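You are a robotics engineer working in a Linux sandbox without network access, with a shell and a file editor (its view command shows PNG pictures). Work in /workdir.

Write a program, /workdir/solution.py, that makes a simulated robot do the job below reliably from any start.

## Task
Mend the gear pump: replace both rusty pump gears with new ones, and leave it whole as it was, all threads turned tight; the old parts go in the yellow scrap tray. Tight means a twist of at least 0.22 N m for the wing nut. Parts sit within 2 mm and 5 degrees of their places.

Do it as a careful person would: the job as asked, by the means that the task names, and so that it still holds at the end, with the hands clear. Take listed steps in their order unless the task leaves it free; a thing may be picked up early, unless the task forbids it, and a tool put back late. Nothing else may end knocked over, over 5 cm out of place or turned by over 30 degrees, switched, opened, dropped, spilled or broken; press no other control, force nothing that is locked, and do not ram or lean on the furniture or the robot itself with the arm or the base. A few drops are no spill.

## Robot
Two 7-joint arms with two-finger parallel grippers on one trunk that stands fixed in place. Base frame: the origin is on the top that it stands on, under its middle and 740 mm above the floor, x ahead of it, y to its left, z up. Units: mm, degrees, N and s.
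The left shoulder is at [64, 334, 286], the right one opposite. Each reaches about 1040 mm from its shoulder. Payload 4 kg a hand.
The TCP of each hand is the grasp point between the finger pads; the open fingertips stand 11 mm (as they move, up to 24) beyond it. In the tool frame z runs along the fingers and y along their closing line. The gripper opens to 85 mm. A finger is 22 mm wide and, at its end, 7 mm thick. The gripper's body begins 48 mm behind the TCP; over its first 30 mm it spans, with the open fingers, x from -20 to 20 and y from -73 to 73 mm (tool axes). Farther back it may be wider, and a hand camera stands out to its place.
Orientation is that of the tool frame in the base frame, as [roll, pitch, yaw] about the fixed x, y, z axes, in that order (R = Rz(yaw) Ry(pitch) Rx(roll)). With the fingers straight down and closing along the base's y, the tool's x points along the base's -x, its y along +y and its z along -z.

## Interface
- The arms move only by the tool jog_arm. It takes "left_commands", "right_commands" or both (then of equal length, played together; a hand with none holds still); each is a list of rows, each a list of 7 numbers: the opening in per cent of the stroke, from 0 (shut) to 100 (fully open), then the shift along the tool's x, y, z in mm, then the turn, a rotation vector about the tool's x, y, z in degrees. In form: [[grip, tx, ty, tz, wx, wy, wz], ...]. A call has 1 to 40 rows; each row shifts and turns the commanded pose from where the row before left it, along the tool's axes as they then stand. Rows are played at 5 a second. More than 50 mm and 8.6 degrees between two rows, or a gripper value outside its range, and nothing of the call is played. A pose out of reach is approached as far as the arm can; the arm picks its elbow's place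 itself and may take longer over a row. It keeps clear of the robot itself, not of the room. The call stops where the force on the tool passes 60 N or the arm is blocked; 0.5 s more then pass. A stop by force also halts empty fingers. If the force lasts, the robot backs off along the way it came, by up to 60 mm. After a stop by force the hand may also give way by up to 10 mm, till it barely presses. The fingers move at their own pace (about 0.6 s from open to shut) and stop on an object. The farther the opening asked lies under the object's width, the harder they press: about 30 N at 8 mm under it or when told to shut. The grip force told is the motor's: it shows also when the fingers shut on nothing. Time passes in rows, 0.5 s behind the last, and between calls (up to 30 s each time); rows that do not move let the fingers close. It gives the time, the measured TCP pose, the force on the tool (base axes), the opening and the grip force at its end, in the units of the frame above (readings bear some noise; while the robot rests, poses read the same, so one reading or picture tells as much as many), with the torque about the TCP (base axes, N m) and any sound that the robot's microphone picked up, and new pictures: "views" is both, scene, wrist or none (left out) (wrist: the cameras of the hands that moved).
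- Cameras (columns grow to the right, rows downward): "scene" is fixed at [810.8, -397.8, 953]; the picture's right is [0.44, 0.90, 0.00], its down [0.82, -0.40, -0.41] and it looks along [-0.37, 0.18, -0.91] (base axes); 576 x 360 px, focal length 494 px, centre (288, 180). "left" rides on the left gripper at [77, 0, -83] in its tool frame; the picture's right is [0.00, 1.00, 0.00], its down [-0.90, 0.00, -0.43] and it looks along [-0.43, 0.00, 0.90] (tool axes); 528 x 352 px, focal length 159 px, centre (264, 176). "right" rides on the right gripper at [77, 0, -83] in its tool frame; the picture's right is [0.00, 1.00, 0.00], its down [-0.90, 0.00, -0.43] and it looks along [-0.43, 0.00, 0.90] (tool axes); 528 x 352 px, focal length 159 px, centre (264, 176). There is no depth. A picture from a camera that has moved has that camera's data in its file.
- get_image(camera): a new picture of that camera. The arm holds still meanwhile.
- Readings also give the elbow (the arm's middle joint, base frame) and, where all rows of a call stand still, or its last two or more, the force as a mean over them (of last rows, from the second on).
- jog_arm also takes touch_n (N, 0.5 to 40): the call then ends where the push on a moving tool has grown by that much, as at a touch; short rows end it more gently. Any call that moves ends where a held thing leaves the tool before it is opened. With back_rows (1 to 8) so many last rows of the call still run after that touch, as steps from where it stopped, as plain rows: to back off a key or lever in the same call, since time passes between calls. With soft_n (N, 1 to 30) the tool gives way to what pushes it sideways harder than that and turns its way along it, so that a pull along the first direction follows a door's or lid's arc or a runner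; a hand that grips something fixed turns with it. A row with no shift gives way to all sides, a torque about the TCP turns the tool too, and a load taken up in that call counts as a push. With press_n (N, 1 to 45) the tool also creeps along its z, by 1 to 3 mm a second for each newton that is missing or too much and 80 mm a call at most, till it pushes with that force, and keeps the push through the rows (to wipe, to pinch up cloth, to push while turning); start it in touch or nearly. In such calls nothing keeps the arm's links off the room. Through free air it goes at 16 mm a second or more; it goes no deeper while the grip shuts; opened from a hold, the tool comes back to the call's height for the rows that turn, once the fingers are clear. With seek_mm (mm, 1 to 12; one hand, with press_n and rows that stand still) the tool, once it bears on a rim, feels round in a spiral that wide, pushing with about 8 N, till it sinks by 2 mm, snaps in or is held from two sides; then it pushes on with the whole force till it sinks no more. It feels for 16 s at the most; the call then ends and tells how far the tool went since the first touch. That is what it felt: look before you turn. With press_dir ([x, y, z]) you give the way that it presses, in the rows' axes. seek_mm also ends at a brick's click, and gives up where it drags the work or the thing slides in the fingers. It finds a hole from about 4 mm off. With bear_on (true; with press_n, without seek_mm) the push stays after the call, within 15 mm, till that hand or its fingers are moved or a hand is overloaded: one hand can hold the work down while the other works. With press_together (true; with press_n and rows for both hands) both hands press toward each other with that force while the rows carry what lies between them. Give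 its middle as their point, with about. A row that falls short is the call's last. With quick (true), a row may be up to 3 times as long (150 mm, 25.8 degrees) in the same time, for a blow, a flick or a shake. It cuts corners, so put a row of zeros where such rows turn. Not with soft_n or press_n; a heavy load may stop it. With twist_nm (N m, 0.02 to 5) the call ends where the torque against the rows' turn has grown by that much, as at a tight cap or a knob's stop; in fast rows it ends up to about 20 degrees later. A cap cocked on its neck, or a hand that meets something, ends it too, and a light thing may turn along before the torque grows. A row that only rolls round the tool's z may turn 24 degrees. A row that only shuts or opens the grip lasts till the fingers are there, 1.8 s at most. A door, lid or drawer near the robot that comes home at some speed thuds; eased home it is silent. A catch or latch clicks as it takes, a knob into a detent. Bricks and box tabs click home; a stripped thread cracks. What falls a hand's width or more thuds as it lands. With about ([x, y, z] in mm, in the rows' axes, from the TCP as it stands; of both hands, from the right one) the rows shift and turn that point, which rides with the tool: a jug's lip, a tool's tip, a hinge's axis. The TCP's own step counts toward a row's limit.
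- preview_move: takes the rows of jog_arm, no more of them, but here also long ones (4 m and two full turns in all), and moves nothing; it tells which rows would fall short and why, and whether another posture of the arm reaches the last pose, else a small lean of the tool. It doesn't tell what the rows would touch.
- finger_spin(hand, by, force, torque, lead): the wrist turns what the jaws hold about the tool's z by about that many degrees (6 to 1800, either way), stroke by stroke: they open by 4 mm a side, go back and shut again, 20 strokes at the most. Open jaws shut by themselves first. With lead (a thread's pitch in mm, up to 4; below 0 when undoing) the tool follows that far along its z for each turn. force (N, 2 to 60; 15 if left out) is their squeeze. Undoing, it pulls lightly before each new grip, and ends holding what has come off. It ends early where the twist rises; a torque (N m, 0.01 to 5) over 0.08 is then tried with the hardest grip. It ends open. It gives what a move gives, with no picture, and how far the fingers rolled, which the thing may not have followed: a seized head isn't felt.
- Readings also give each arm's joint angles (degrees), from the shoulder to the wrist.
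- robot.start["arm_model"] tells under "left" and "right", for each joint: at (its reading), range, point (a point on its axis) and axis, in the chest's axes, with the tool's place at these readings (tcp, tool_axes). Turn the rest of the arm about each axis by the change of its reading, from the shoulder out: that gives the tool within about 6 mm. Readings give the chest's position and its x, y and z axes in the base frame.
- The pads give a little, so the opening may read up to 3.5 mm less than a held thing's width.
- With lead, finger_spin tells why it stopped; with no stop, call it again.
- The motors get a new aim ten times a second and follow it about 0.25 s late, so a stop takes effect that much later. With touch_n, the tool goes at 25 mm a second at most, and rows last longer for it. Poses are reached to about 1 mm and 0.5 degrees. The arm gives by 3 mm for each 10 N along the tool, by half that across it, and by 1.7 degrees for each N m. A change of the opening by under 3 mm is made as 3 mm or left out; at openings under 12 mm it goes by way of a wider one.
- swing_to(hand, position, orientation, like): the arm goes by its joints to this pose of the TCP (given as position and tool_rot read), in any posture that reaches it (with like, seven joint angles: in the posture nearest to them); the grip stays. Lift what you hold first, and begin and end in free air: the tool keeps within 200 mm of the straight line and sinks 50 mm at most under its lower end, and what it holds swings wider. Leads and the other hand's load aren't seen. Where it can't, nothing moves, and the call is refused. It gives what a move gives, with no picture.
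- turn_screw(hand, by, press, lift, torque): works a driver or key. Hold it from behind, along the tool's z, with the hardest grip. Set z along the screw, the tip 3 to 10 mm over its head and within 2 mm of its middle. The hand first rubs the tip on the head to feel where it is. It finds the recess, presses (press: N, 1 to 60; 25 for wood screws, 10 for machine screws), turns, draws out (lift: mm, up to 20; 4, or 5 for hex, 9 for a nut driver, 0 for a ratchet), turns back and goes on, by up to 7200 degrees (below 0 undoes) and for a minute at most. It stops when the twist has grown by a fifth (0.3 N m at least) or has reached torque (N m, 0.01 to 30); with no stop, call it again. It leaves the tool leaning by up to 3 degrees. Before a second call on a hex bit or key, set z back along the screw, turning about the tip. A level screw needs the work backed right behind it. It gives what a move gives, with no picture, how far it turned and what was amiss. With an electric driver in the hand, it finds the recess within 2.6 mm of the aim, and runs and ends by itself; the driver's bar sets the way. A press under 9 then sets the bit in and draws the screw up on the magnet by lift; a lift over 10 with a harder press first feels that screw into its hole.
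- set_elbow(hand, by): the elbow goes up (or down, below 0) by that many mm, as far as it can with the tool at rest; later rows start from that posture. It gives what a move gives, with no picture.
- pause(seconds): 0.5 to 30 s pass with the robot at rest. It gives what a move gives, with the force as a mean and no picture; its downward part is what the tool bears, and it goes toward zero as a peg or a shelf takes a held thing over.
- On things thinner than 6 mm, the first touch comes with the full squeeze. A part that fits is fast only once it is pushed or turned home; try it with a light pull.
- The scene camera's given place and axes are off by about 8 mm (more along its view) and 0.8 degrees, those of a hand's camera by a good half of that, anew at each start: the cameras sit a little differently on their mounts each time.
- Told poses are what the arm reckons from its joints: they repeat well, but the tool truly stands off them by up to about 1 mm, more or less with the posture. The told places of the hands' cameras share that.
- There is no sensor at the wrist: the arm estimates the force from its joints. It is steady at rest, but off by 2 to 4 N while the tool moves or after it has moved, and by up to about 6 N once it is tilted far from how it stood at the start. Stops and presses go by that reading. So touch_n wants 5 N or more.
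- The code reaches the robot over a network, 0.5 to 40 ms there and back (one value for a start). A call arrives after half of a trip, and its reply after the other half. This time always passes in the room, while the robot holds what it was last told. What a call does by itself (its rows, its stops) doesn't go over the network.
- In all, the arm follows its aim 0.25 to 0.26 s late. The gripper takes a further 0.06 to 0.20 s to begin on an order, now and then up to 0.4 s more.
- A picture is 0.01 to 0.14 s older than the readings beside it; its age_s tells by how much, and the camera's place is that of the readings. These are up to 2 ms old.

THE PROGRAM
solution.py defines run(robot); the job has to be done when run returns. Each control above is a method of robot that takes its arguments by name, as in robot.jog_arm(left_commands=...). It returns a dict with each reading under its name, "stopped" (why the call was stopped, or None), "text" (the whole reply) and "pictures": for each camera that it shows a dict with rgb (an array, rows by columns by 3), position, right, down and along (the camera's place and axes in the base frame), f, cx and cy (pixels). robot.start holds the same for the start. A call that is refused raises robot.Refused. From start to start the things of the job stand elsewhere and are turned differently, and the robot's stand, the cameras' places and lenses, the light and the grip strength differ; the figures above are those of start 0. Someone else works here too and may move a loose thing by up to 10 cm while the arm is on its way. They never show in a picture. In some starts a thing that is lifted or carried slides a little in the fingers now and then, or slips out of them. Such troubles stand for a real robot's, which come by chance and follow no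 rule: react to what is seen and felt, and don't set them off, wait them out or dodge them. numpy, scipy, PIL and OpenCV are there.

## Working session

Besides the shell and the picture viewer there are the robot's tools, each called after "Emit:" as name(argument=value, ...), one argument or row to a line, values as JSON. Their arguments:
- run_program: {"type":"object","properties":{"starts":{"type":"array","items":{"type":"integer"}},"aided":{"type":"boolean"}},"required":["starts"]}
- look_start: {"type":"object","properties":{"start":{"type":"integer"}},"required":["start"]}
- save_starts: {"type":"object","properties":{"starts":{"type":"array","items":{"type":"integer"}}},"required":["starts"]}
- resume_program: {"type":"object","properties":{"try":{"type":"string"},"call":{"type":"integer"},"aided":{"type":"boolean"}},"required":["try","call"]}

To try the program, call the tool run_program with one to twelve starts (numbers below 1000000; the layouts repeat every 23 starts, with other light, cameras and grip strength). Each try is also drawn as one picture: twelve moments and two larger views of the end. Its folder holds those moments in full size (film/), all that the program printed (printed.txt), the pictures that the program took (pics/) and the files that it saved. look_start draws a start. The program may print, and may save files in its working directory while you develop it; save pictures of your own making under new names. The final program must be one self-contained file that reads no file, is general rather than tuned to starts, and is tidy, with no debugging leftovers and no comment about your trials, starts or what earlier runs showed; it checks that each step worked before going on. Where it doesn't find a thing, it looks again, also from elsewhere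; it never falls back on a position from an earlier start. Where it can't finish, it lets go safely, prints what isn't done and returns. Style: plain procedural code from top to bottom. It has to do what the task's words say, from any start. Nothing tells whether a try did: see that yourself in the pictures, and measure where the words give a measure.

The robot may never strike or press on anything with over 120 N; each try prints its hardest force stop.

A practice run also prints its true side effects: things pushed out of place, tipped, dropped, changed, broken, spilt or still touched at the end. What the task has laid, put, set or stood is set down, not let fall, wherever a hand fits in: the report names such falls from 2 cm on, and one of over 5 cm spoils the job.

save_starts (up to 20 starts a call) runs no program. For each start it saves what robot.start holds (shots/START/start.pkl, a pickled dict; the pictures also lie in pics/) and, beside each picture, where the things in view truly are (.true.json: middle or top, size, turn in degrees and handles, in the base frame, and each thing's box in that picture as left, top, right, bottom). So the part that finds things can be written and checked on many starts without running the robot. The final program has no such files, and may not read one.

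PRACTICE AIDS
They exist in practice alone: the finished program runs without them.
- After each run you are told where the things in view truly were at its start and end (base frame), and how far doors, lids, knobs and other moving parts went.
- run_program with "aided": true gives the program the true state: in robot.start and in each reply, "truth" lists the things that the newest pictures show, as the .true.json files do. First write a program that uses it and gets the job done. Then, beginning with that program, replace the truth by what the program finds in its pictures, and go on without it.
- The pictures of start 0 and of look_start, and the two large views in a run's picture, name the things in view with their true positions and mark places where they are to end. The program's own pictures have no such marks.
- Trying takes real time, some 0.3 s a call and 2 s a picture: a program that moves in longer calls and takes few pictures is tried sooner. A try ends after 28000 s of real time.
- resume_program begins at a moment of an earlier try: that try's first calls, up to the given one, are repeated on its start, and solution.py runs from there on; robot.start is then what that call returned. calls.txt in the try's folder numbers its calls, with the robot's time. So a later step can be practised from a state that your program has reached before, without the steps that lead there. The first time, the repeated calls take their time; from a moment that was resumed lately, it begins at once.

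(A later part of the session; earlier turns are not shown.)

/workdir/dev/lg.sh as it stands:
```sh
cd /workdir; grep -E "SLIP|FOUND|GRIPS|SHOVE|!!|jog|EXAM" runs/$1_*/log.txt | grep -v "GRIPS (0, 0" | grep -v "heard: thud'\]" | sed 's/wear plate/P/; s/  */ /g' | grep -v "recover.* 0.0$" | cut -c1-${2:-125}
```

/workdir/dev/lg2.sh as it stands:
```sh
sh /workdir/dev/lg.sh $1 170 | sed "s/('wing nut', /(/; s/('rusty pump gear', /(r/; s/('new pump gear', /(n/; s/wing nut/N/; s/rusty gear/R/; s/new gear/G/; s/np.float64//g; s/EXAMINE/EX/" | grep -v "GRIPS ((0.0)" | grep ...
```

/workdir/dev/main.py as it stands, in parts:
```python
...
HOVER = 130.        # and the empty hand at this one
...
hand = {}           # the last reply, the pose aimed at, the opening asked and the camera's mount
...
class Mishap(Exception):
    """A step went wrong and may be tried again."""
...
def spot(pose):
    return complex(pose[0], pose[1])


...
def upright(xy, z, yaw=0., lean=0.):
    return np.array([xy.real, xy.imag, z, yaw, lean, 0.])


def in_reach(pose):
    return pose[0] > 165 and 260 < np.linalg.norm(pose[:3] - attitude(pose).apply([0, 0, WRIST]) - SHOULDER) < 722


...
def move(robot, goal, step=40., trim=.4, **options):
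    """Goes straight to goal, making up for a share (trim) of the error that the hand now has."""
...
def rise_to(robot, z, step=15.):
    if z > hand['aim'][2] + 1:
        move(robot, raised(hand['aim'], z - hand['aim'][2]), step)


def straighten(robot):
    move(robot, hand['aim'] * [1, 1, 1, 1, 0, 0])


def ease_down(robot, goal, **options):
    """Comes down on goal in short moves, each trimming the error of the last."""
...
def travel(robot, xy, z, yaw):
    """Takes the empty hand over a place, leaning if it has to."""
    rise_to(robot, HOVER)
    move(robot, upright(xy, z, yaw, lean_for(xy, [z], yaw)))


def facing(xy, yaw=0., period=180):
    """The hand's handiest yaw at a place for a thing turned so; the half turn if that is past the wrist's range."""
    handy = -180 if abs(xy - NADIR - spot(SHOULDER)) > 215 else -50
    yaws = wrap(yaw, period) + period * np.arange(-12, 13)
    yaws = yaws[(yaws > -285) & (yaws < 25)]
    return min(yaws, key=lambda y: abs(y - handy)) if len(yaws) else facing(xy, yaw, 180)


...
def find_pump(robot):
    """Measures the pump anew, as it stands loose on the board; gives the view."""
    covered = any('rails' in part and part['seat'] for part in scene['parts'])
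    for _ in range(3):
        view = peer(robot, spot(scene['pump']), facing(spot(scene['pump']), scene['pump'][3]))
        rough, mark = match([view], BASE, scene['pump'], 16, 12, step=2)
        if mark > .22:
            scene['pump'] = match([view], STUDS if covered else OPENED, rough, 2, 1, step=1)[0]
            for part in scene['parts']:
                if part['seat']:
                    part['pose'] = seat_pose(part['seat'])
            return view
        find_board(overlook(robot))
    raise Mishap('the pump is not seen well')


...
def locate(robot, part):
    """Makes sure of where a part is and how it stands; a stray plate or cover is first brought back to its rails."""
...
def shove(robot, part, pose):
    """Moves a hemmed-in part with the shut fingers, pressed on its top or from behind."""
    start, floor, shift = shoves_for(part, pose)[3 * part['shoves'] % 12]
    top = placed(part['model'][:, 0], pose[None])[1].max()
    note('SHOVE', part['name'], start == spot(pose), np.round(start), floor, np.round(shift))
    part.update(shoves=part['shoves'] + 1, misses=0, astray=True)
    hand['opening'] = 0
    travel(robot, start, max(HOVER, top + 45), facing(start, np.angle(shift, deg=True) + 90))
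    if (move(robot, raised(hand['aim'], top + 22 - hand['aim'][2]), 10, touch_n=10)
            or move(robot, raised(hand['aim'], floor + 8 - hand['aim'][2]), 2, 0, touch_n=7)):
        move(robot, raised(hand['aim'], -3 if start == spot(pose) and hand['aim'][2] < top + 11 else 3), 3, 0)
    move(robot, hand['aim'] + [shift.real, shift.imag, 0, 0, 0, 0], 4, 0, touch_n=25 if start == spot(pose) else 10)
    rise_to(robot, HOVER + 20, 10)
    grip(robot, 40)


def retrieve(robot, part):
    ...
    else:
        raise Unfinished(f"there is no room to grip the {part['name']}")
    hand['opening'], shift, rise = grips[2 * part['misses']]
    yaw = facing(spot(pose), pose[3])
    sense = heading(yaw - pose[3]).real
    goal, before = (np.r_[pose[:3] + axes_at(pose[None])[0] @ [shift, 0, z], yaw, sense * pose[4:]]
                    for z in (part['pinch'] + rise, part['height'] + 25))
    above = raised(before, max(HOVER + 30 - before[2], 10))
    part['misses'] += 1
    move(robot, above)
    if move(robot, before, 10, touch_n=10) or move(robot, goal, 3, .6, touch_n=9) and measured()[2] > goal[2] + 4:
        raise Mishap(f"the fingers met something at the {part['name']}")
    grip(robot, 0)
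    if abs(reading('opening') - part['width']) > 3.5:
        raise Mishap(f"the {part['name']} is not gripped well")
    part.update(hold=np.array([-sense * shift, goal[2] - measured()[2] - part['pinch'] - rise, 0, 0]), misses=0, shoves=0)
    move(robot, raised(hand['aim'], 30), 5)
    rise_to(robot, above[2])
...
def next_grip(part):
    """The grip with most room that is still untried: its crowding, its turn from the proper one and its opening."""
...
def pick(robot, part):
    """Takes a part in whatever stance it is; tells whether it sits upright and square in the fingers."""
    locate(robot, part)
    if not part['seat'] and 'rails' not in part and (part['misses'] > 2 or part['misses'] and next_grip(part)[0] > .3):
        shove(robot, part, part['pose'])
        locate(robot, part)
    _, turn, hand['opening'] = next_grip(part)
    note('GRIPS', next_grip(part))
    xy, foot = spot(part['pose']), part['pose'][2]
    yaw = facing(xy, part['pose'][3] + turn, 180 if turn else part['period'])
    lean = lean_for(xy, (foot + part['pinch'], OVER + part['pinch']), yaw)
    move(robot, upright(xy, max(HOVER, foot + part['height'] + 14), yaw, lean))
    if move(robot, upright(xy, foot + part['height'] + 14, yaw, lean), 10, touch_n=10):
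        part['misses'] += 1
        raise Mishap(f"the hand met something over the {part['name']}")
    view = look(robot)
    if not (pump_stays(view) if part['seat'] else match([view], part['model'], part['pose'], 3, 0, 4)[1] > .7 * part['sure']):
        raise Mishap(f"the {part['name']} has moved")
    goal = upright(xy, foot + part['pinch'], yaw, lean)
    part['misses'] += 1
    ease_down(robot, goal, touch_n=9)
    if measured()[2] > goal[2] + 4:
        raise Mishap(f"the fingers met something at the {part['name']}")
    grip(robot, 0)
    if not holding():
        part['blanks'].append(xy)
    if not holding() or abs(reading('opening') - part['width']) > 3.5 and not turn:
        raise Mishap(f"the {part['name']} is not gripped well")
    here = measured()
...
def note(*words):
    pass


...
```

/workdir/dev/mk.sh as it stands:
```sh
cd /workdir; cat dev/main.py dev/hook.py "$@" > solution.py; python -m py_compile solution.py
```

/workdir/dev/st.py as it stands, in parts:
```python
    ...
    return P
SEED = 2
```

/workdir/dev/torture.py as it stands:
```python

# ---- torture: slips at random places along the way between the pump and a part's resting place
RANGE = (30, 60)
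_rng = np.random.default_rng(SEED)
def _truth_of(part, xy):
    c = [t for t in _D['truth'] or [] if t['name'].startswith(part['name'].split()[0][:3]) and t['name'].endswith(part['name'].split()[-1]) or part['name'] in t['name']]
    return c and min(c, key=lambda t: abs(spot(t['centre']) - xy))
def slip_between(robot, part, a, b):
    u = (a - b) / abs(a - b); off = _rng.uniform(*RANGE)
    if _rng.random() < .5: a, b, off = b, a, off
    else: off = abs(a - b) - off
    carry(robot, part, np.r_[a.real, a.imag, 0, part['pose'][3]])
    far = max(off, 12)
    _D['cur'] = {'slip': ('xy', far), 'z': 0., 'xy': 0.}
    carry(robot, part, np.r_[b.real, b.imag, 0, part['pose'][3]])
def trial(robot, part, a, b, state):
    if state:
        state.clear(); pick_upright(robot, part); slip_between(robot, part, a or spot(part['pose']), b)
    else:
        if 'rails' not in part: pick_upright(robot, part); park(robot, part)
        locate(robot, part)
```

```bash
cd /workdir && sh dev/lg2.sh 034
```

```text
 388.5 GRIPS 0 []
 388.5 SHOVE P True (491-266j) 12.68 (-15-26j)
 441.5 GRIPS 28 [(75, 0, 0), (75, -10, 0), (75, 10, 0), (75, -20, 0)]
 516.4 SLIP R [580.5, -167.8, 171.2]
 527.2 s016 EX (515-110j) 90 [ 509.4 -112.3 12. -152.7] 0.16 ([513.0, -111.0, 29.0], 90)
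 541.7 s022 EX (515-113j) 90 [ 509.2 -112. 12. -153.2] 0.16 ([513.0, -111.0, 29.0], 90)
 541.7 GRIPS ((0.7455384615384614), 90, (74.0))
 562.7 !! recover R [ 508.3 -112.1 28.9 -243.5 -0.1 0.6] 75.6
 573.7 s028 EX (517-113j) 90 [ 508.9 -112. 12. -152.9] 0.14 ([513.0, -111.0, 29.0], 90)
 594.9 s034 EX (517-112j) 90 [ 509.8 -112. 12. -152.5] 0.15 ([513.0, -111.0, 29.0], 90)
 594.9 SHOVE R False (552-112j) 14.0 (-72+0j)
 634.4 s039 EX (499-79j) 90 [ 493.8 -82.4 12. -164. ] 0.13 ([496.0, -81.0, 29.0], 90)
 675.4 s046 EX (714-146j) 90 [ 708.2 -145.1 16. 178.7] 0.16 ([713.0, -146.0, 33.0], 90)
 698.2 SLIP R [611.7, -164.0, 171.3]
 709.1 s054 EX (642-160j) 90 [ 635.9 -162.4 12. -181.7] 0.21 ([640.0, -163.0, 29.0], 90)
 723.0 s060 EX (642-161j) 90 [ 635.9 -161.4 12. 177.5] 0.20 ([640.0, -163.0, 29.0], 90)
 766.7 s067 EX (721-147j) 90 [ 718.2 -146.6 16. -175.8] 0.17 ([723.0, -146.0, 33.0], 90)
 780.0 s071 EX (793-161j) 90 [ 789.2 -162.4 16. 183.7] 0.12 ([794.0, -162.0, 33.0], 90)
 794.3 s077 EX (709-146j) 90 [ 718. -145.6 16. 181.3] 0.20 ([723.0, -146.0, 33.0], 90)
 862.3 SLIP R [704.1, -142.9, 170.7]
 875.4 s086 EX (783-103j) 119 [ 786.4 -107.6 16. 142.1] 0.13 ([788.0, -110.0, 33.0], 119)
 888.8 s092 EX (795-164j) 90 [ 789.7 -162.2 16. 180.1] 0.10 ([794.0, -162.0, 33.0], 90)
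 888.8 GRIPS ((0.02169230769230765), 90, (74.0))
 888.8 !! recover R [ 683. -164.1 130.3 -180. 0.3 -0.3] 30.0
 903.3 s097 EX (793-161j) 90 [ 789.2 -160.7 16. 176.5] 0.12 ([794.0, -162.0, 33.0], 90)
 903.3 GRIPS ((0.012923076923076898), 90, (74.0))
 903.3 !! recover R [ 681.1 -160.7 130.1 -180.1 0. 0.1] 73.9
 918.0 s102 EX (785-162j) 90 [ 788.4 -161.8 16. 179.6] 0.16 ([794.0, -162.0, 33.0], 90)
 918.0 GRIPS ((0.006923076923076912), 90, (74.0))
 918.0 !! recover R [ 672.5 -162.1 130.1 -179.9 0.2 -0.4] 73.9
 934.0 s107 EX (792-163j) 90 [ 789.4 -161. 16. -183.2] 0.12 ([794.0, -162.0, 33.0], 90)
 934.0 GRIPS ((0.017538461538461503), 90, (74.0))
 934.0 !! recover R [ 680.7 -163.4 129.9 -180. -0.1 0.2] 73.9
 948.6 s112 EX (794-161j) 90 [ 788.9 -160.6 16. 176.2] 0.12 ([794.0, -162.0, 33.0], 90)
 948.6 GRIPS ((0.008307692307692294), 90, (74.0))
 970.3 jog carry-move [694.4, -229.5, 137.4] [-3.9, 0.8, -1.0] -0.36 49.2 ['right hand out of reach, approache
 975.1 !! recover R [ 689.7 -221.5 124.4 -57.8 35.5 0.9] 49.2
 976.7 jog carry-move [693.7, -230.6, 138.4] [-3.0, -0.5, -0.2] -0.35 49.2 ['right hand out of reach, approach
 977.7 !! recover R [ 688.9 -222.7 125.4 -57.3 35.4 1. ] 49.2
1010.0 s119 EX (491-294j) 90 [ 487.8 -290.1 12. -86.9] 0.26 ([486.0, -284.0, 29.0], 90)
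1055.3 FOUND R 0 [ 527.7 -294.6 12. 29.6] (r[526.0, -295.0, 37.0], 0, [12.0, 61.0])
1068.9 SLIP R [588.7, -171.6, 170.2]
1079.3 s131 EX (629-159j) 119 [ 631.4 -158.9 12. -164.3] 0.23 ([634.0, -158.0, 29.0], 119)
1093.4 s137 EX (624-159j) 119 [ 631.8 -158.9 12. -163.8] 0.23 ([634.0, -158.0, 29.0], 119)
1133.8 s144 EX (730-151j) 119 [ 737.7 -148.5 16. -168.3] 0.13 ([740.0, -148.0, 32.0], 118)
1149.2 s150 EX (727-152j) 119 [ 738.2 -149. 16. -169.1] 0.14 ([740.0, -148.0, 32.0], 118)
1162.4 s154 EX (781-102j) 119 [ 786.9 -107.1 16. 143.5] 0.13 ([788.0, -110.0, 33.0], 119)
1162.4 GRIPS ((0.4856122982620055), 90, (71.53197830890748))
1185.1 !! recover R [ 787.1 -103.4 35.7 -126.4 14.5 -0.6] 74.4
1187.6 !! recover R [ 786.4 -105.7 118.5 -126.6 13.8 0.2] 71.5
1188.5 jog straighten-move [782.8, -107.8, 144.9] [-1.4, -1.8, 1.1] -0.03 71.5 ['right hand out of reach, appr
1194.3 !! recover R [ 723.3 -202.6 123.3 -180. 2.4 -2.6] 71.5
1204.4 s161 EX (784-102j) 119 [ 791.1 -107.3 16. 143. ] 0.14 ([793.0, -110.0, 33.0], 119)
1204.4 SHOVE R False (799-77j) 42.0 (-11-41j)
1234.4 s166 EX (777-134j) 119 [ 781.9 -138.3 16. 129.4] 0.16 ([783.0, -141.0, 32.0], 119)
1249.0 !! recover R [ 781.9 -134.9 34.6 -140.7 10.6 -0.3] 74.9
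1251.5 !! recover R [ 781.3 -139.8 122.8 -141. 9.9 0.5] 72.0
1252.3 jog straighten-move [778.5, -141.5, 145.3] [-1.4, -1.0, 0.4] -0.04 72.0 ['right hand out of reach, appr
1261.9 s172 EX (722-169j) 119 [ 733.1 -168. 16. 179.9] 0.12 ([735.0, -169.0, 33.0], 119)
1261.9 SHOVE R True (733-168j) 16.0 (29-8j)
1283.2 jog rise_to-move [760.8, -176.2, 144.5] [-0.9, -0.9, 0.5] -0.04 0.0 ['right hand out of reach, approach
1298.6 s177 EX (780-132j) 119 [ 784.5 -139. 16. 128.6] 0.15 ([785.0, -142.0, 33.0], 119)
1314.8 !! recover R [ 784.8 -134.9 35.1 -141.4 10.8 -0.4] 75.1
1317.3 !! recover R [ 784.1 -137.1 118.8 -141.5 9.7 0.6] 72.5
1318.2 jog straighten-move [782.0, -138.1, 145.3] [-3.2, -0.3, 1.0] -0.07 72.5 ['right hand out of reach, appr
1322.8 !! recover R [ 693. -270. 123.9 -180. 1.9 -1.6] 72.5
1331.9 s184 EX (755-173j) 119 [ 763.4 -170.1 16. -171. ] 0.15 ([765.0, -170.0, 33.0], 119)
1331.9 SHOVE R True (763-170j) 16.0 (15+26j)
1352.2 jog rise_to-move [775.6, -144.2, 147.7] [0.9, -0.3, -0.4] 0.01 0.0 ['right hand out of reach, approache
1355.8 jog straighten-move [774.7, -144.7, 148.0] [0.2, 0.0, 0.1] -0.01 30.0 ['right hand out of reach, approa
1364.4 s189 EX (821-125j) 119 [ 819.2 -132.2 16. 72.7] 0.15 ([817.0, -136.0, 32.0], 119)
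1364.4 GRIPS ((0.4946621055495456), 90, (71.53197830890748))
1393.8 jog carry-move [528.8, -321.1, 145.5] [-2.5, 0.1, -0.3] 0.06 35.5 ['heard: thud, thud, thud, thud']
1423.8 s196 EX (523-289j) 119 [ 521. -281.8 12. -73.3] 0.21 ([518.0, -279.0, 29.0], 119)
1473.4 s204 EX (535-291j) 44 [ 535.7 -292.6 12. -118.9] 0.18 ([536.0, -289.0, 33.0], 45)
1527.0 SLIP R [656.4, -152.6, 170.3]
1536.0 FOUND R 0 [ 653. -153.7 12. 23.5] (r[651.0, -154.0, 37.0], 0, [12.0, 61.0])
```

View /workdir/runs/034_start1034/film.png

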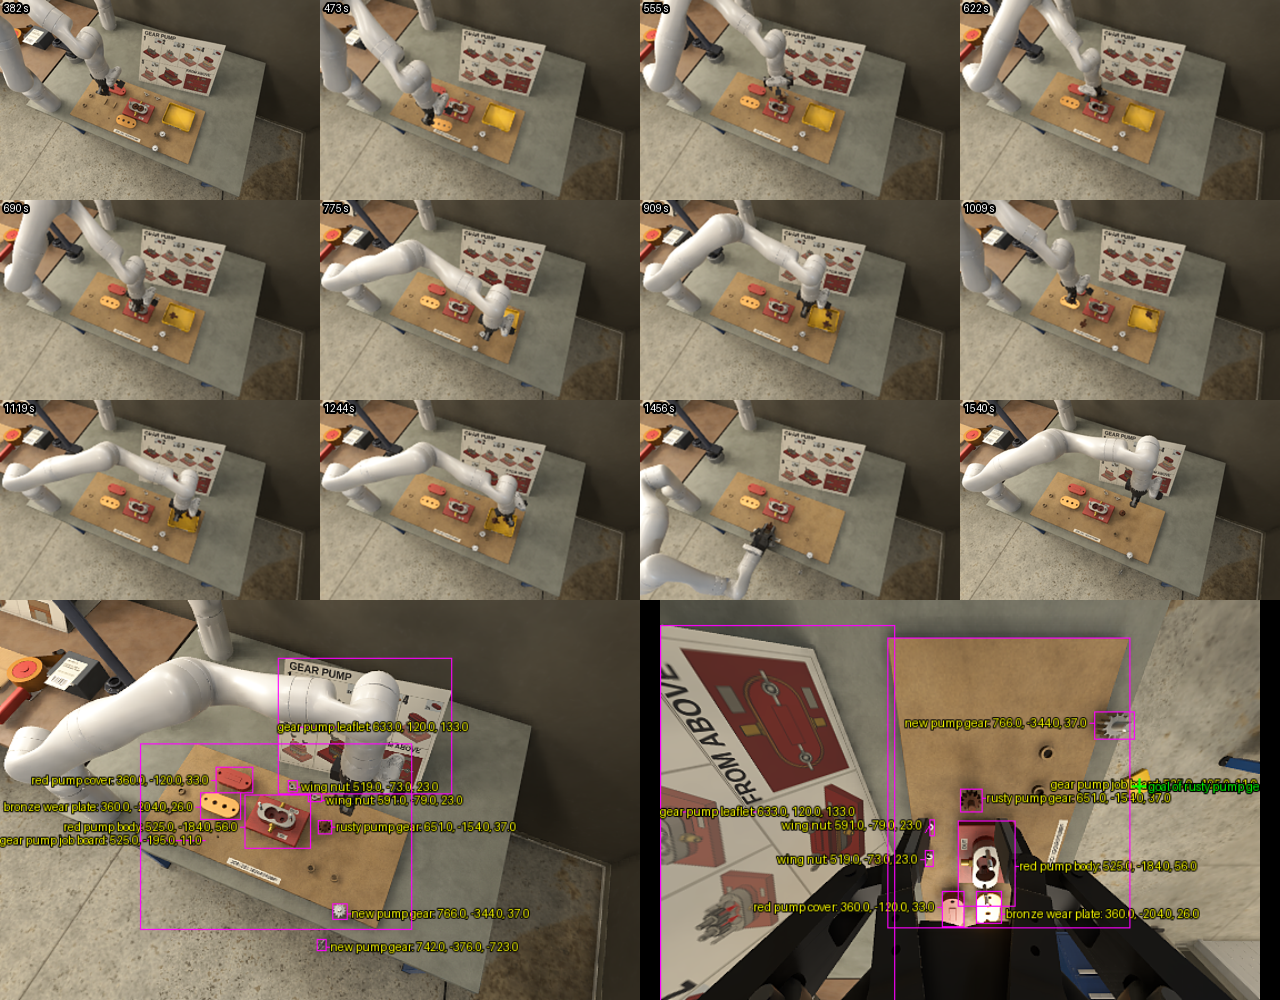

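```bash
cd /workdir && for r in 031 032 033; do echo == $r; sh dev/lg2.sh $r | grep -A1 "GRIPS ((" | grep -v "^--" | cut -c1-80; done
```

```text
== 031
== 032
 572.3 GRIPS ((0.795986622073579), 90, (48.0))
 580.1 !! recover N [ 554.8 -144.6 58. -269.2 0.1 0.2] 48.0
 619.5 GRIPS ((0.0758241758241758), 0, 47)
 674.9 jog set_down-move [525.7, -78.4, 94.8] [-1.2, -0.4, 1.1] -0.11 0.0 ['stop
 734.9 GRIPS ((0.02474916387959867), 90, (48.0))
 810.7 SLIP N [491.6, -162.7, 139.8]
 819.1 GRIPS ((1.3110367892976589), 90, (48.0))
 828.0 !! recover N [ 501.3 -148.1 55.9 -90.2 -0. 1.5] 48.7
 859.8 GRIPS ((0.30835164835164836), 0, 47)
 902.0 FOUND N 0 [ 531. -297.2 12. -0.9] ([530.0, -297.0, 23.0], 0, [12.0, 34.0]
1092.8 GRIPS ((0.10033444816053512), 90, (48.0))
1166.4 SLIP R [603.5, -162.3, 170.3]
1358.7 GRIPS ((0.503569587677871), 0, 56)
1358.7 !! recover R [ 414.2 -227.8 130.2 -179.9 -0.1 -0.3] 55.9
1419.9 GRIPS ((3.745210271841538), 0, 56)
1419.9 !! recover R [ 417.2 -244. 129.7 -180. -0.2 0. ] 55.9
1452.2 GRIPS ((3.93300095387254), 0, 56)
1452.2 !! recover R [ 418.3 -240.7 129.9 -179.9 -0.1 0.1] 55.9
== 033
 717.4 GRIPS ((4.799264219696079), 90, (74.0))
 742.6 !! recover R [ 527.9 -171.2 50.7 -178.5 -0.1 0.5] 75.1
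1077.0 GRIPS ((5.217701930918504), 90, (74.0))
1095.3 !! recover R [ 527. -170.8 51.5 -179. 0.3 0.4] 74.4
1448.0 GRIPS ((5.0554001954205905), 90, (74.0))
1469.8 !! recover R [ 528.1 -170.1 51.3 -178.1 0.1 0.7] 74.4
1821.2 GRIPS ((5.226157512570263), 90, (74.0))
1850.2 !! recover R [ 528.5 -170.1 51.2 -177.7 -0.1 0.5] 74.4
2131.7 GRIPS ((4.162153846153844), 90, (74.0))
2161.8 !! recover R [ 543.3 -144.1 29.7 -91.7 0. 0.1] 74.9
2398.9 GRIPS ((0.22016109062790373), 0, 56)
2426.3 !! recover R [ 567.4 -117.4 32. -102.1 0.1 1.2] 58.3
2759.3 GRIPS ((0.9195384615384611), 90, (74.0))
2788.1 !! recover R [ 604.9 -110.8 35.5 -212.2 0.2 1. ] 49.7
2939.3 GRIPS ((4.799264219696079), 90, (74.0))
2966.4 !! recover R [ 527.8 -170.6 51. -179.2 0.2 0.6] 74.4
3379.9 GRIPS ((4.970021536845753), 90, (74.0))
```

```bash
cd /workdir && cp dev/main.py dev/main_v9.py && python - <<'E'
s=open('dev/main.py').read()
def rep(a,b):
    global s
    assert s.count(a)==1,(s.count(a),a)
    s=s.replace(a,b)
rep("""    if not part['seat'] and 'rails' not in part and (part['misses'] > 2 or part['misses'] and next_grip(part)[0] > .3):
        shove(robot, part, part['pose'])
        locate(robot, part)
    _, turn, hand['opening'] = next_grip(part)
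    note('GRIPS', next_grip(part))
""","""    for _ in range(3):
        if part['seat'] or 'rails' in part or part['misses'] < 3 and next_grip(part)[0] < .4:
            break
        shove(robot, part, part['pose'])
        locate(robot, part)
    _, turn, hand['opening'] = next_grip(part)
    note('GRIPS', next_grip(part))
    part['misses'] += 1
""")
rep("""        part['misses'] += 1
        raise Mishap(f"the hand met something over""","""        raise Mishap(f"the hand met something over""")
rep("""        raise Mishap(f"the {part['name']} has moved")
    goal = upright(xy, foot + part['pinch'], yaw, lean)
    part['misses'] += 1
""","""        part['misses'] -= 1
        raise Mishap(f"the {part['name']} has moved")
    goal = upright(xy, foot + part['pinch'], yaw, lean)
""")
rep("""def straighten(robot):
    move(robot, hand['aim'] * [1, 1, 1, 1, 0, 0])


""","")
rep("""def facing(xy""","""def straighten(robot):
    travel(robot, spot(hand['aim']), max(hand['aim'][2], HOVER), hand['aim'][3])


def facing(xy""")
rep("""    travel(robot, start, max(HOVER, top + 45), facing(start, np.angle(shift, deg=True) + 90))
""","""    clear = max(HOVER, top + 45)
    travel(robot, start, clear, facing(start, np.angle(shift, deg=True) + 90))
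""")
rep("rise_to(robot, HOVER + 20, 10)","rise_to(robot, clear, 10)")
open('dev/main.py','w').write(s)
E
grep -n "straighten" dev/main.py
sed -i 's/^NN, NR, NG = .*/NN, NR, NG = 0, 2, 10/' dev/x6.py; sed -i 's/^SEED = 2/SEED = 3/' dev/st.py
sh dev/mk.sh dev/inj.py dev/st.py dev/torture.py dev/x6.py && echo ok
```

```text
550:def straighten(robot):
858:    straighten(robot)
1003:    straighten(robot)
1069:    straighten(robot)
ok
```

```bash
cd /workdir && python - <<'E'
s=open('dev/main.py').read()
a="""    travel(robot, spot(hand['aim']), max(hand['aim'][2], HOVER), hand['aim'][3])
"""
assert a in s
s=s.replace(a,"""    goal = hand['aim'] * [1, 1, 1, 1, 0, 0]
    if in_reach(goal):
        move(robot, goal)
""")
open('dev/main.py','w').write(s)
E
sh dev/mk.sh dev/inj.py dev/st.py dev/torture.py dev/x6.py && echo ok
```

```text
ok
```

Emit:
resume_program(
  try="026_start1034",
  call=251,
  aided=true,
)

```text
start 1034: the program ran to its end; ended at 2484 s after 1088 calls; force stops 0; side effects: gp gear0 on the floor; picture: runs/035_start1034/film.png
truly, at the start (base frame, mm): new pump gear middle [695.0, -261.0, 37.0], turned 119.0 degrees; new pump gear middle [688.0, -340.0, 37.0], turned 130.0 degrees; bronze wear plate middle [525.0, -183.0, 64.0], turned 0.0 degrees; red pump cover middle [525.0, -183.0, 79.0], turned 0.0 degrees; wing nut middle [482.0, -183.0, 97.0], turned 0.0 degrees; wing nut middle [568.0, -183.0, 97.0], turned 0.0 degrees; scrap top [740.0, -140.0, 16.0], turned 0.0 degrees; gear pump leaflet middle [633.0, 120.0, 133.0], turned 8.0 degrees; red pump body middle [525.0, -183.0, 56.0], turned 0.0 degrees; gear pump job board middle [525.0, -195.0, 11.0], turned 0.0 degrees
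truly, at the end (base frame, mm): new pump gear middle [44.0, -1060.0, -723.0], turned -138.0 degrees; new pump gear middle [688.0, -340.0, 37.0], turned 130.0 degrees; bronze wear plate middle [361.0, -204.0, 26.0], turned 0.0 degrees; red pump cover middle [360.0, -120.0, 33.0], turned 0.0 degrees; wing nut middle [526.0, -79.0, 23.0], turned -13.0 degrees; wing nut middle [605.0, -22.0, 8.0], turned -27.0 degrees; rusty pump gear middle [724.0, -142.0, 33.0], turned 103.0 degrees; rusty pump gear middle [765.0, -136.0, 33.0], turned 175.0 degrees; scrap top [750.0, -141.0, 16.0], turned -2.0 degrees; red pump body middle [525.0, -184.0, 56.0], turned 0.0 degrees; gear pump job board middle [525.0, -195.0, 11.0], turned 0.0 degrees; gear pump leaflet middle [633.0, 120.0, 133.0], turned 8.0 degrees
rusty gear: the held thing left the tool
rusty gear: the held thing left the tool
new gear: the held thing left the tool
new gear: stopped in row 5 (right hand): the held thing left the tool; the commanded pose is now the measured one
new gear: the held thing left the tool
new gear: the arm fell short of its aim
The pump is not mended, as the new gear is not found. In their seats: []
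t 2483.5
```

```bash
cd /workdir && sh dev/lg2.sh 035 | head -60
```

```text
 387.3 GRIPS 0 []
 387.3 SHOVE P True (491-267j) 11.55 (-15-26j)
 438.4 GRIPS 22 [(75, 0, 0), (75, 10, 0), (75, 20, 0), (75, 30, 0)]
 512.9 SLIP R [556.9, -172.5, 170.6]
 525.5 s016 EX (643-19j) 119 [642.1 -21.8 0. -84.1] 0.17 ([641.0, -19.0, 17.0], 119)
 540.0 s022 EX (642-30j) 119 [642.2 -21.8 0. -84.3] 0.15 ([641.0, -19.0, 17.0], 119)
 589.8 s029 EX (713-139j) 119 [ 720.3 -140.2 16. 167.8] 0.15 ([722.0, -141.0, 32.0], 118)
 611.4 SLIP R [590.6, -171.1, 171.1]
 624.0 s037 EX (657-187j) 90 [ 658.5 -181.7 12. -97.1] 0.15 ([656.0, -176.0, 29.0], 90)
 645.7 s043 EX (657-189j) 90 [ 658.2 -181.3 12. -97.8] 0.18 ([656.0, -176.0, 29.0], 90)
 645.7 GRIPS ((0.14184615384615382), 90, (74.0))
 693.5 s050 EX (747-141j) 90 [ 765.2 -141.5 16. -95.8] 0.17 ([765.0, -136.0, 33.0], 90)
 709.6 s056 EX (751-141j) 90 [ 765.3 -142.9 16. -93.7] 0.18 ([765.0, -136.0, 33.0], 90)
 720.9 s060 EX (715-141j) 119 [ 722.4 -140.8 16. 168.6] 0.16 ([724.0, -142.0, 33.0], 119)
 735.7 s066 EX (747-141j) 90 [ 765.8 -143.1 16. -93.4] 0.15 ([765.0, -136.0, 33.0], 90)
 759.9 SLIP G [531.6, -192.3, 170.4]
 771.8 s074 EX (598-22j) 90 [598.3 -33.5 0. -82.9] -0.20 ([539.0, -182.0, 67.0], 34)
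 786.0 s078 EX (512-324j) 90 [ 497.5 -332.7 12. 89.6] -0.17 ([539.0, -182.0, 67.0], 34)
 797.2 s082 EX (466-324j) 90 [ 491.8 -332.8 12. -88.6] -0.23 ([539.0, -182.0, 67.0], 34)
 811.1 s086 EX (554-324j) 90 [ 539.6 -333. 12. 89.9] -0.15 ([688.0, -340.0, 37.0], 0)
 823.5 s090 EX (546-196j) 119 [ 550.4 -180.8 50. -179.5] 0.11 ([539.0, -182.0, 67.0], 34)
 846.3 s094 EX (544-176j) 119 [ 551.3 -176.4 60. 84.3] 0.08 ([539.0, -182.0, 67.0], 34)
 864.1 s098 EX (488-184j) 119 [ 492.9 -176. 60. -145.1] -0.09 ([539.0, -182.0, 67.0], 34)
 919.8 s106 EX (402-359j) 90 [ 418.3 -335.5 0. -91.7] -0.25 ([514.0, -286.0, 29.0], 90)
 938.7 s110 EX (522-281j) 90 [ 517.1 -281.5 12. 65.3] 0.16 ([514.0, -286.0, 29.0], 90)
 957.8 jog rise_to-move [516.9, -281.2, 142.0] [-0.4, -0.1, -1.1] -0.01 0.0 ['stopped in row 5 (right hand): t
 971.7 s116 EX (524-277j) 90 [ 517.9 -280.1 12. 64. ] 0.12 ([515.0, -285.0, 29.0], 90)
 984.8 s120 EX (392-345j) 90 [ 414.9 -354.7 12. -90.6] -0.26 ([515.0, -285.0, 29.0], 90)
1003.9 s124 EX (464-329j) 90 [ 480.9 -331.5 0. -178.8] -0.18 ([515.0, -285.0, 29.0], 90)
1022.5 s128 EX (556-329j) 90 [ 524.4 -313.4 12. -90.2] -0.06 ([515.0, -285.0, 29.0], 90)
1040.7 s132 EX (562-173j) 90 [ 562.6 -182.5 60. -0.1] -0.06 ([515.0, -285.0, 29.0], 90)
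1057.9 s136 EX (490-181j) 119 [ 483.5 -185. 60. -125.9] -0.08 ([515.0, -285.0, 29.0], 90)
1114.7 s143 EX (427-359j) 90 [ 444.4 -335.4 0. -89.6] -0.24 ([548.0, -283.0, 29.0], 90)
1133.8 s147 EX (559-329j) 90 [ 537.4 -313.5 12. -90.8] 0.03 ([548.0, -283.0, 29.0], 90)
1151.1 s151 EX (445-145j) 90 [ 475.2 -171.8 30. 116.8] -0.30 ([548.0, -283.0, 29.0], 90)
1171.0 s155 EX (467-329j) 90 [ 445.8 -354.9 0. -88.9] -0.21 ([548.0, -283.0, 29.0], 90)
1188.9 s159 EX (553-295j) 90 [ 549.3 -290.1 12. -89.3] 0.19 ([548.0, -283.0, 29.0], 90)
1234.2 FOUND G 0 [ 527.1 -293.8 12. 14.6] (n[526.0, -294.0, 37.0], 0, [12.0, 61.0])
1265.7 s172 EX (705-253j) 119 [ 709.2 -251.5 12. -160.8] 0.19 ([711.0, -251.0, 29.0], 119)
1315.6 s180 EX (403-355j) 90 [ 430.7 -335.8 0. -89.8] -0.21 ([530.0, -266.0, 29.0], 90)
1333.3 s184 EX (535-273j) 90 [ 530.2 -271.8 12. -92. ] 0.21 ([530.0, -266.0, 29.0], 90)
1378.9 FOUND G 0 [ 527.4 -294.7 12. -2.2] (n[526.0, -294.0, 37.0], 0, [12.0, 61.0])
1393.2 SLIP G [515.5, -205.7, 170.2]
1404.0 s196 EX (596-37j) 90 [612.7 -54.8 12. -89.6] -0.12 ([724.0, -142.0, 33.0], 119)
1423.9 s200 EX (484-325j) 90 [ 461. -350.1 0. -160.5] -0.21 ([688.0, -340.0, 37.0], 0)
1442.8 s204 EX (558-325j) 90 [ 535.2 -333.6 0. 90.2] -0.14 ([688.0, -340.0, 37.0], 0)
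1459.1 s208 EX (486-181j) 90 [ 489.8 -182.9 60. -180.9] -0.10 ([724.0, -142.0, 33.0], 119)
1476.4 s212 EX (566-183j) 90 [ 562.4 -182.2 60. -0.3] -0.07 ([724.0, -142.0, 33.0], 119)
1494.0 s216 EX (526-209j) 119 [ 496. -177.8 50. 113.5] -0.04 ([724.0, -142.0, 33.0], 119)
1518.9 s220 EX (560-151j) 90 [ 562.7 -180.4 60. 0. ] 0.01 ([724.0, -142.0, 33.0], 119)
1542.6 s224 EX (526-161j) 90 [ 500.3 -177.5 50. 101.4] -0.03 ([724.0, -142.0, 33.0], 119)
1568.2 s228 EX (558-219j) 90 [ 544.5 -197.9 60. 92.2] -0.03 ([724.0, -142.0, 33.0], 119)
1594.6 s233 EX (698-347j) 44 [ 679.6 -340.9 12. -175.5] 0.03 ([688.0, -340.0, 37.0], 0)
1613.5 s237 EX (638-35j) 90 [614.3 -54.6 12. -90.4] -0.14 ([724.0, -142.0, 33.0], 119)
1631.5 s241 EX (490-35j) 90 [515.3 -55.4 0. 89.3] -0.15 ([724.0, -142.0, 33.0], 119)
1650.5 s245 EX (542-35j) 90 [526.4 -55.3 0. 90.1] -0.07 ([724.0, -142.0, 33.0], 119)
1671.1 s249 EX (720-35j) 90 [735.2 -54.5 12. -89.1] -0.13 ([765.0, -136.0, 33.0], 90)
1721.8 s263 EX (520-327j) 90 [ 502.2 -348.6 12. 91.7] -0.17 ([688.0, -340.0, 37.0], 0)
1739.9 s267 EX (504-195j) 119 [ 486.2 -184.2 60. 133.5] -0.03 ([724.0, -142.0, 33.0], 119)
1759.1 s272 EX (863-341j) 90 [ 840.2 -369. 12. 97.7] -0.16 ([688.0, -340.0, 37.0], 0)
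```

View /workdir/runs/035_start1034/film.png

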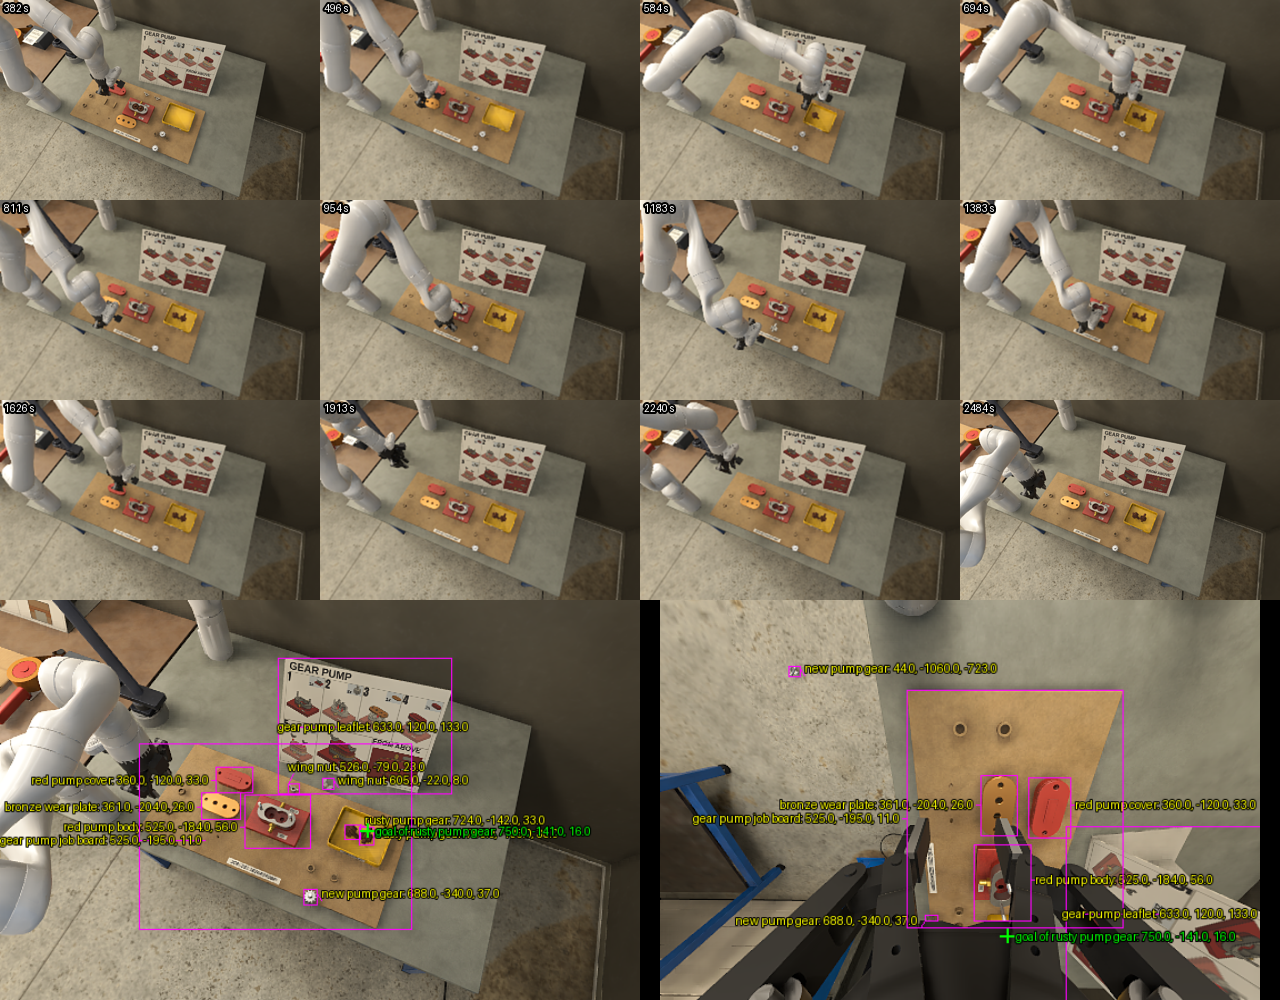

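```bash
cd /workdir && sh dev/mk.sh && cp dev/main.py dev/main_v9.py && echo ok
```

```text
ok
```

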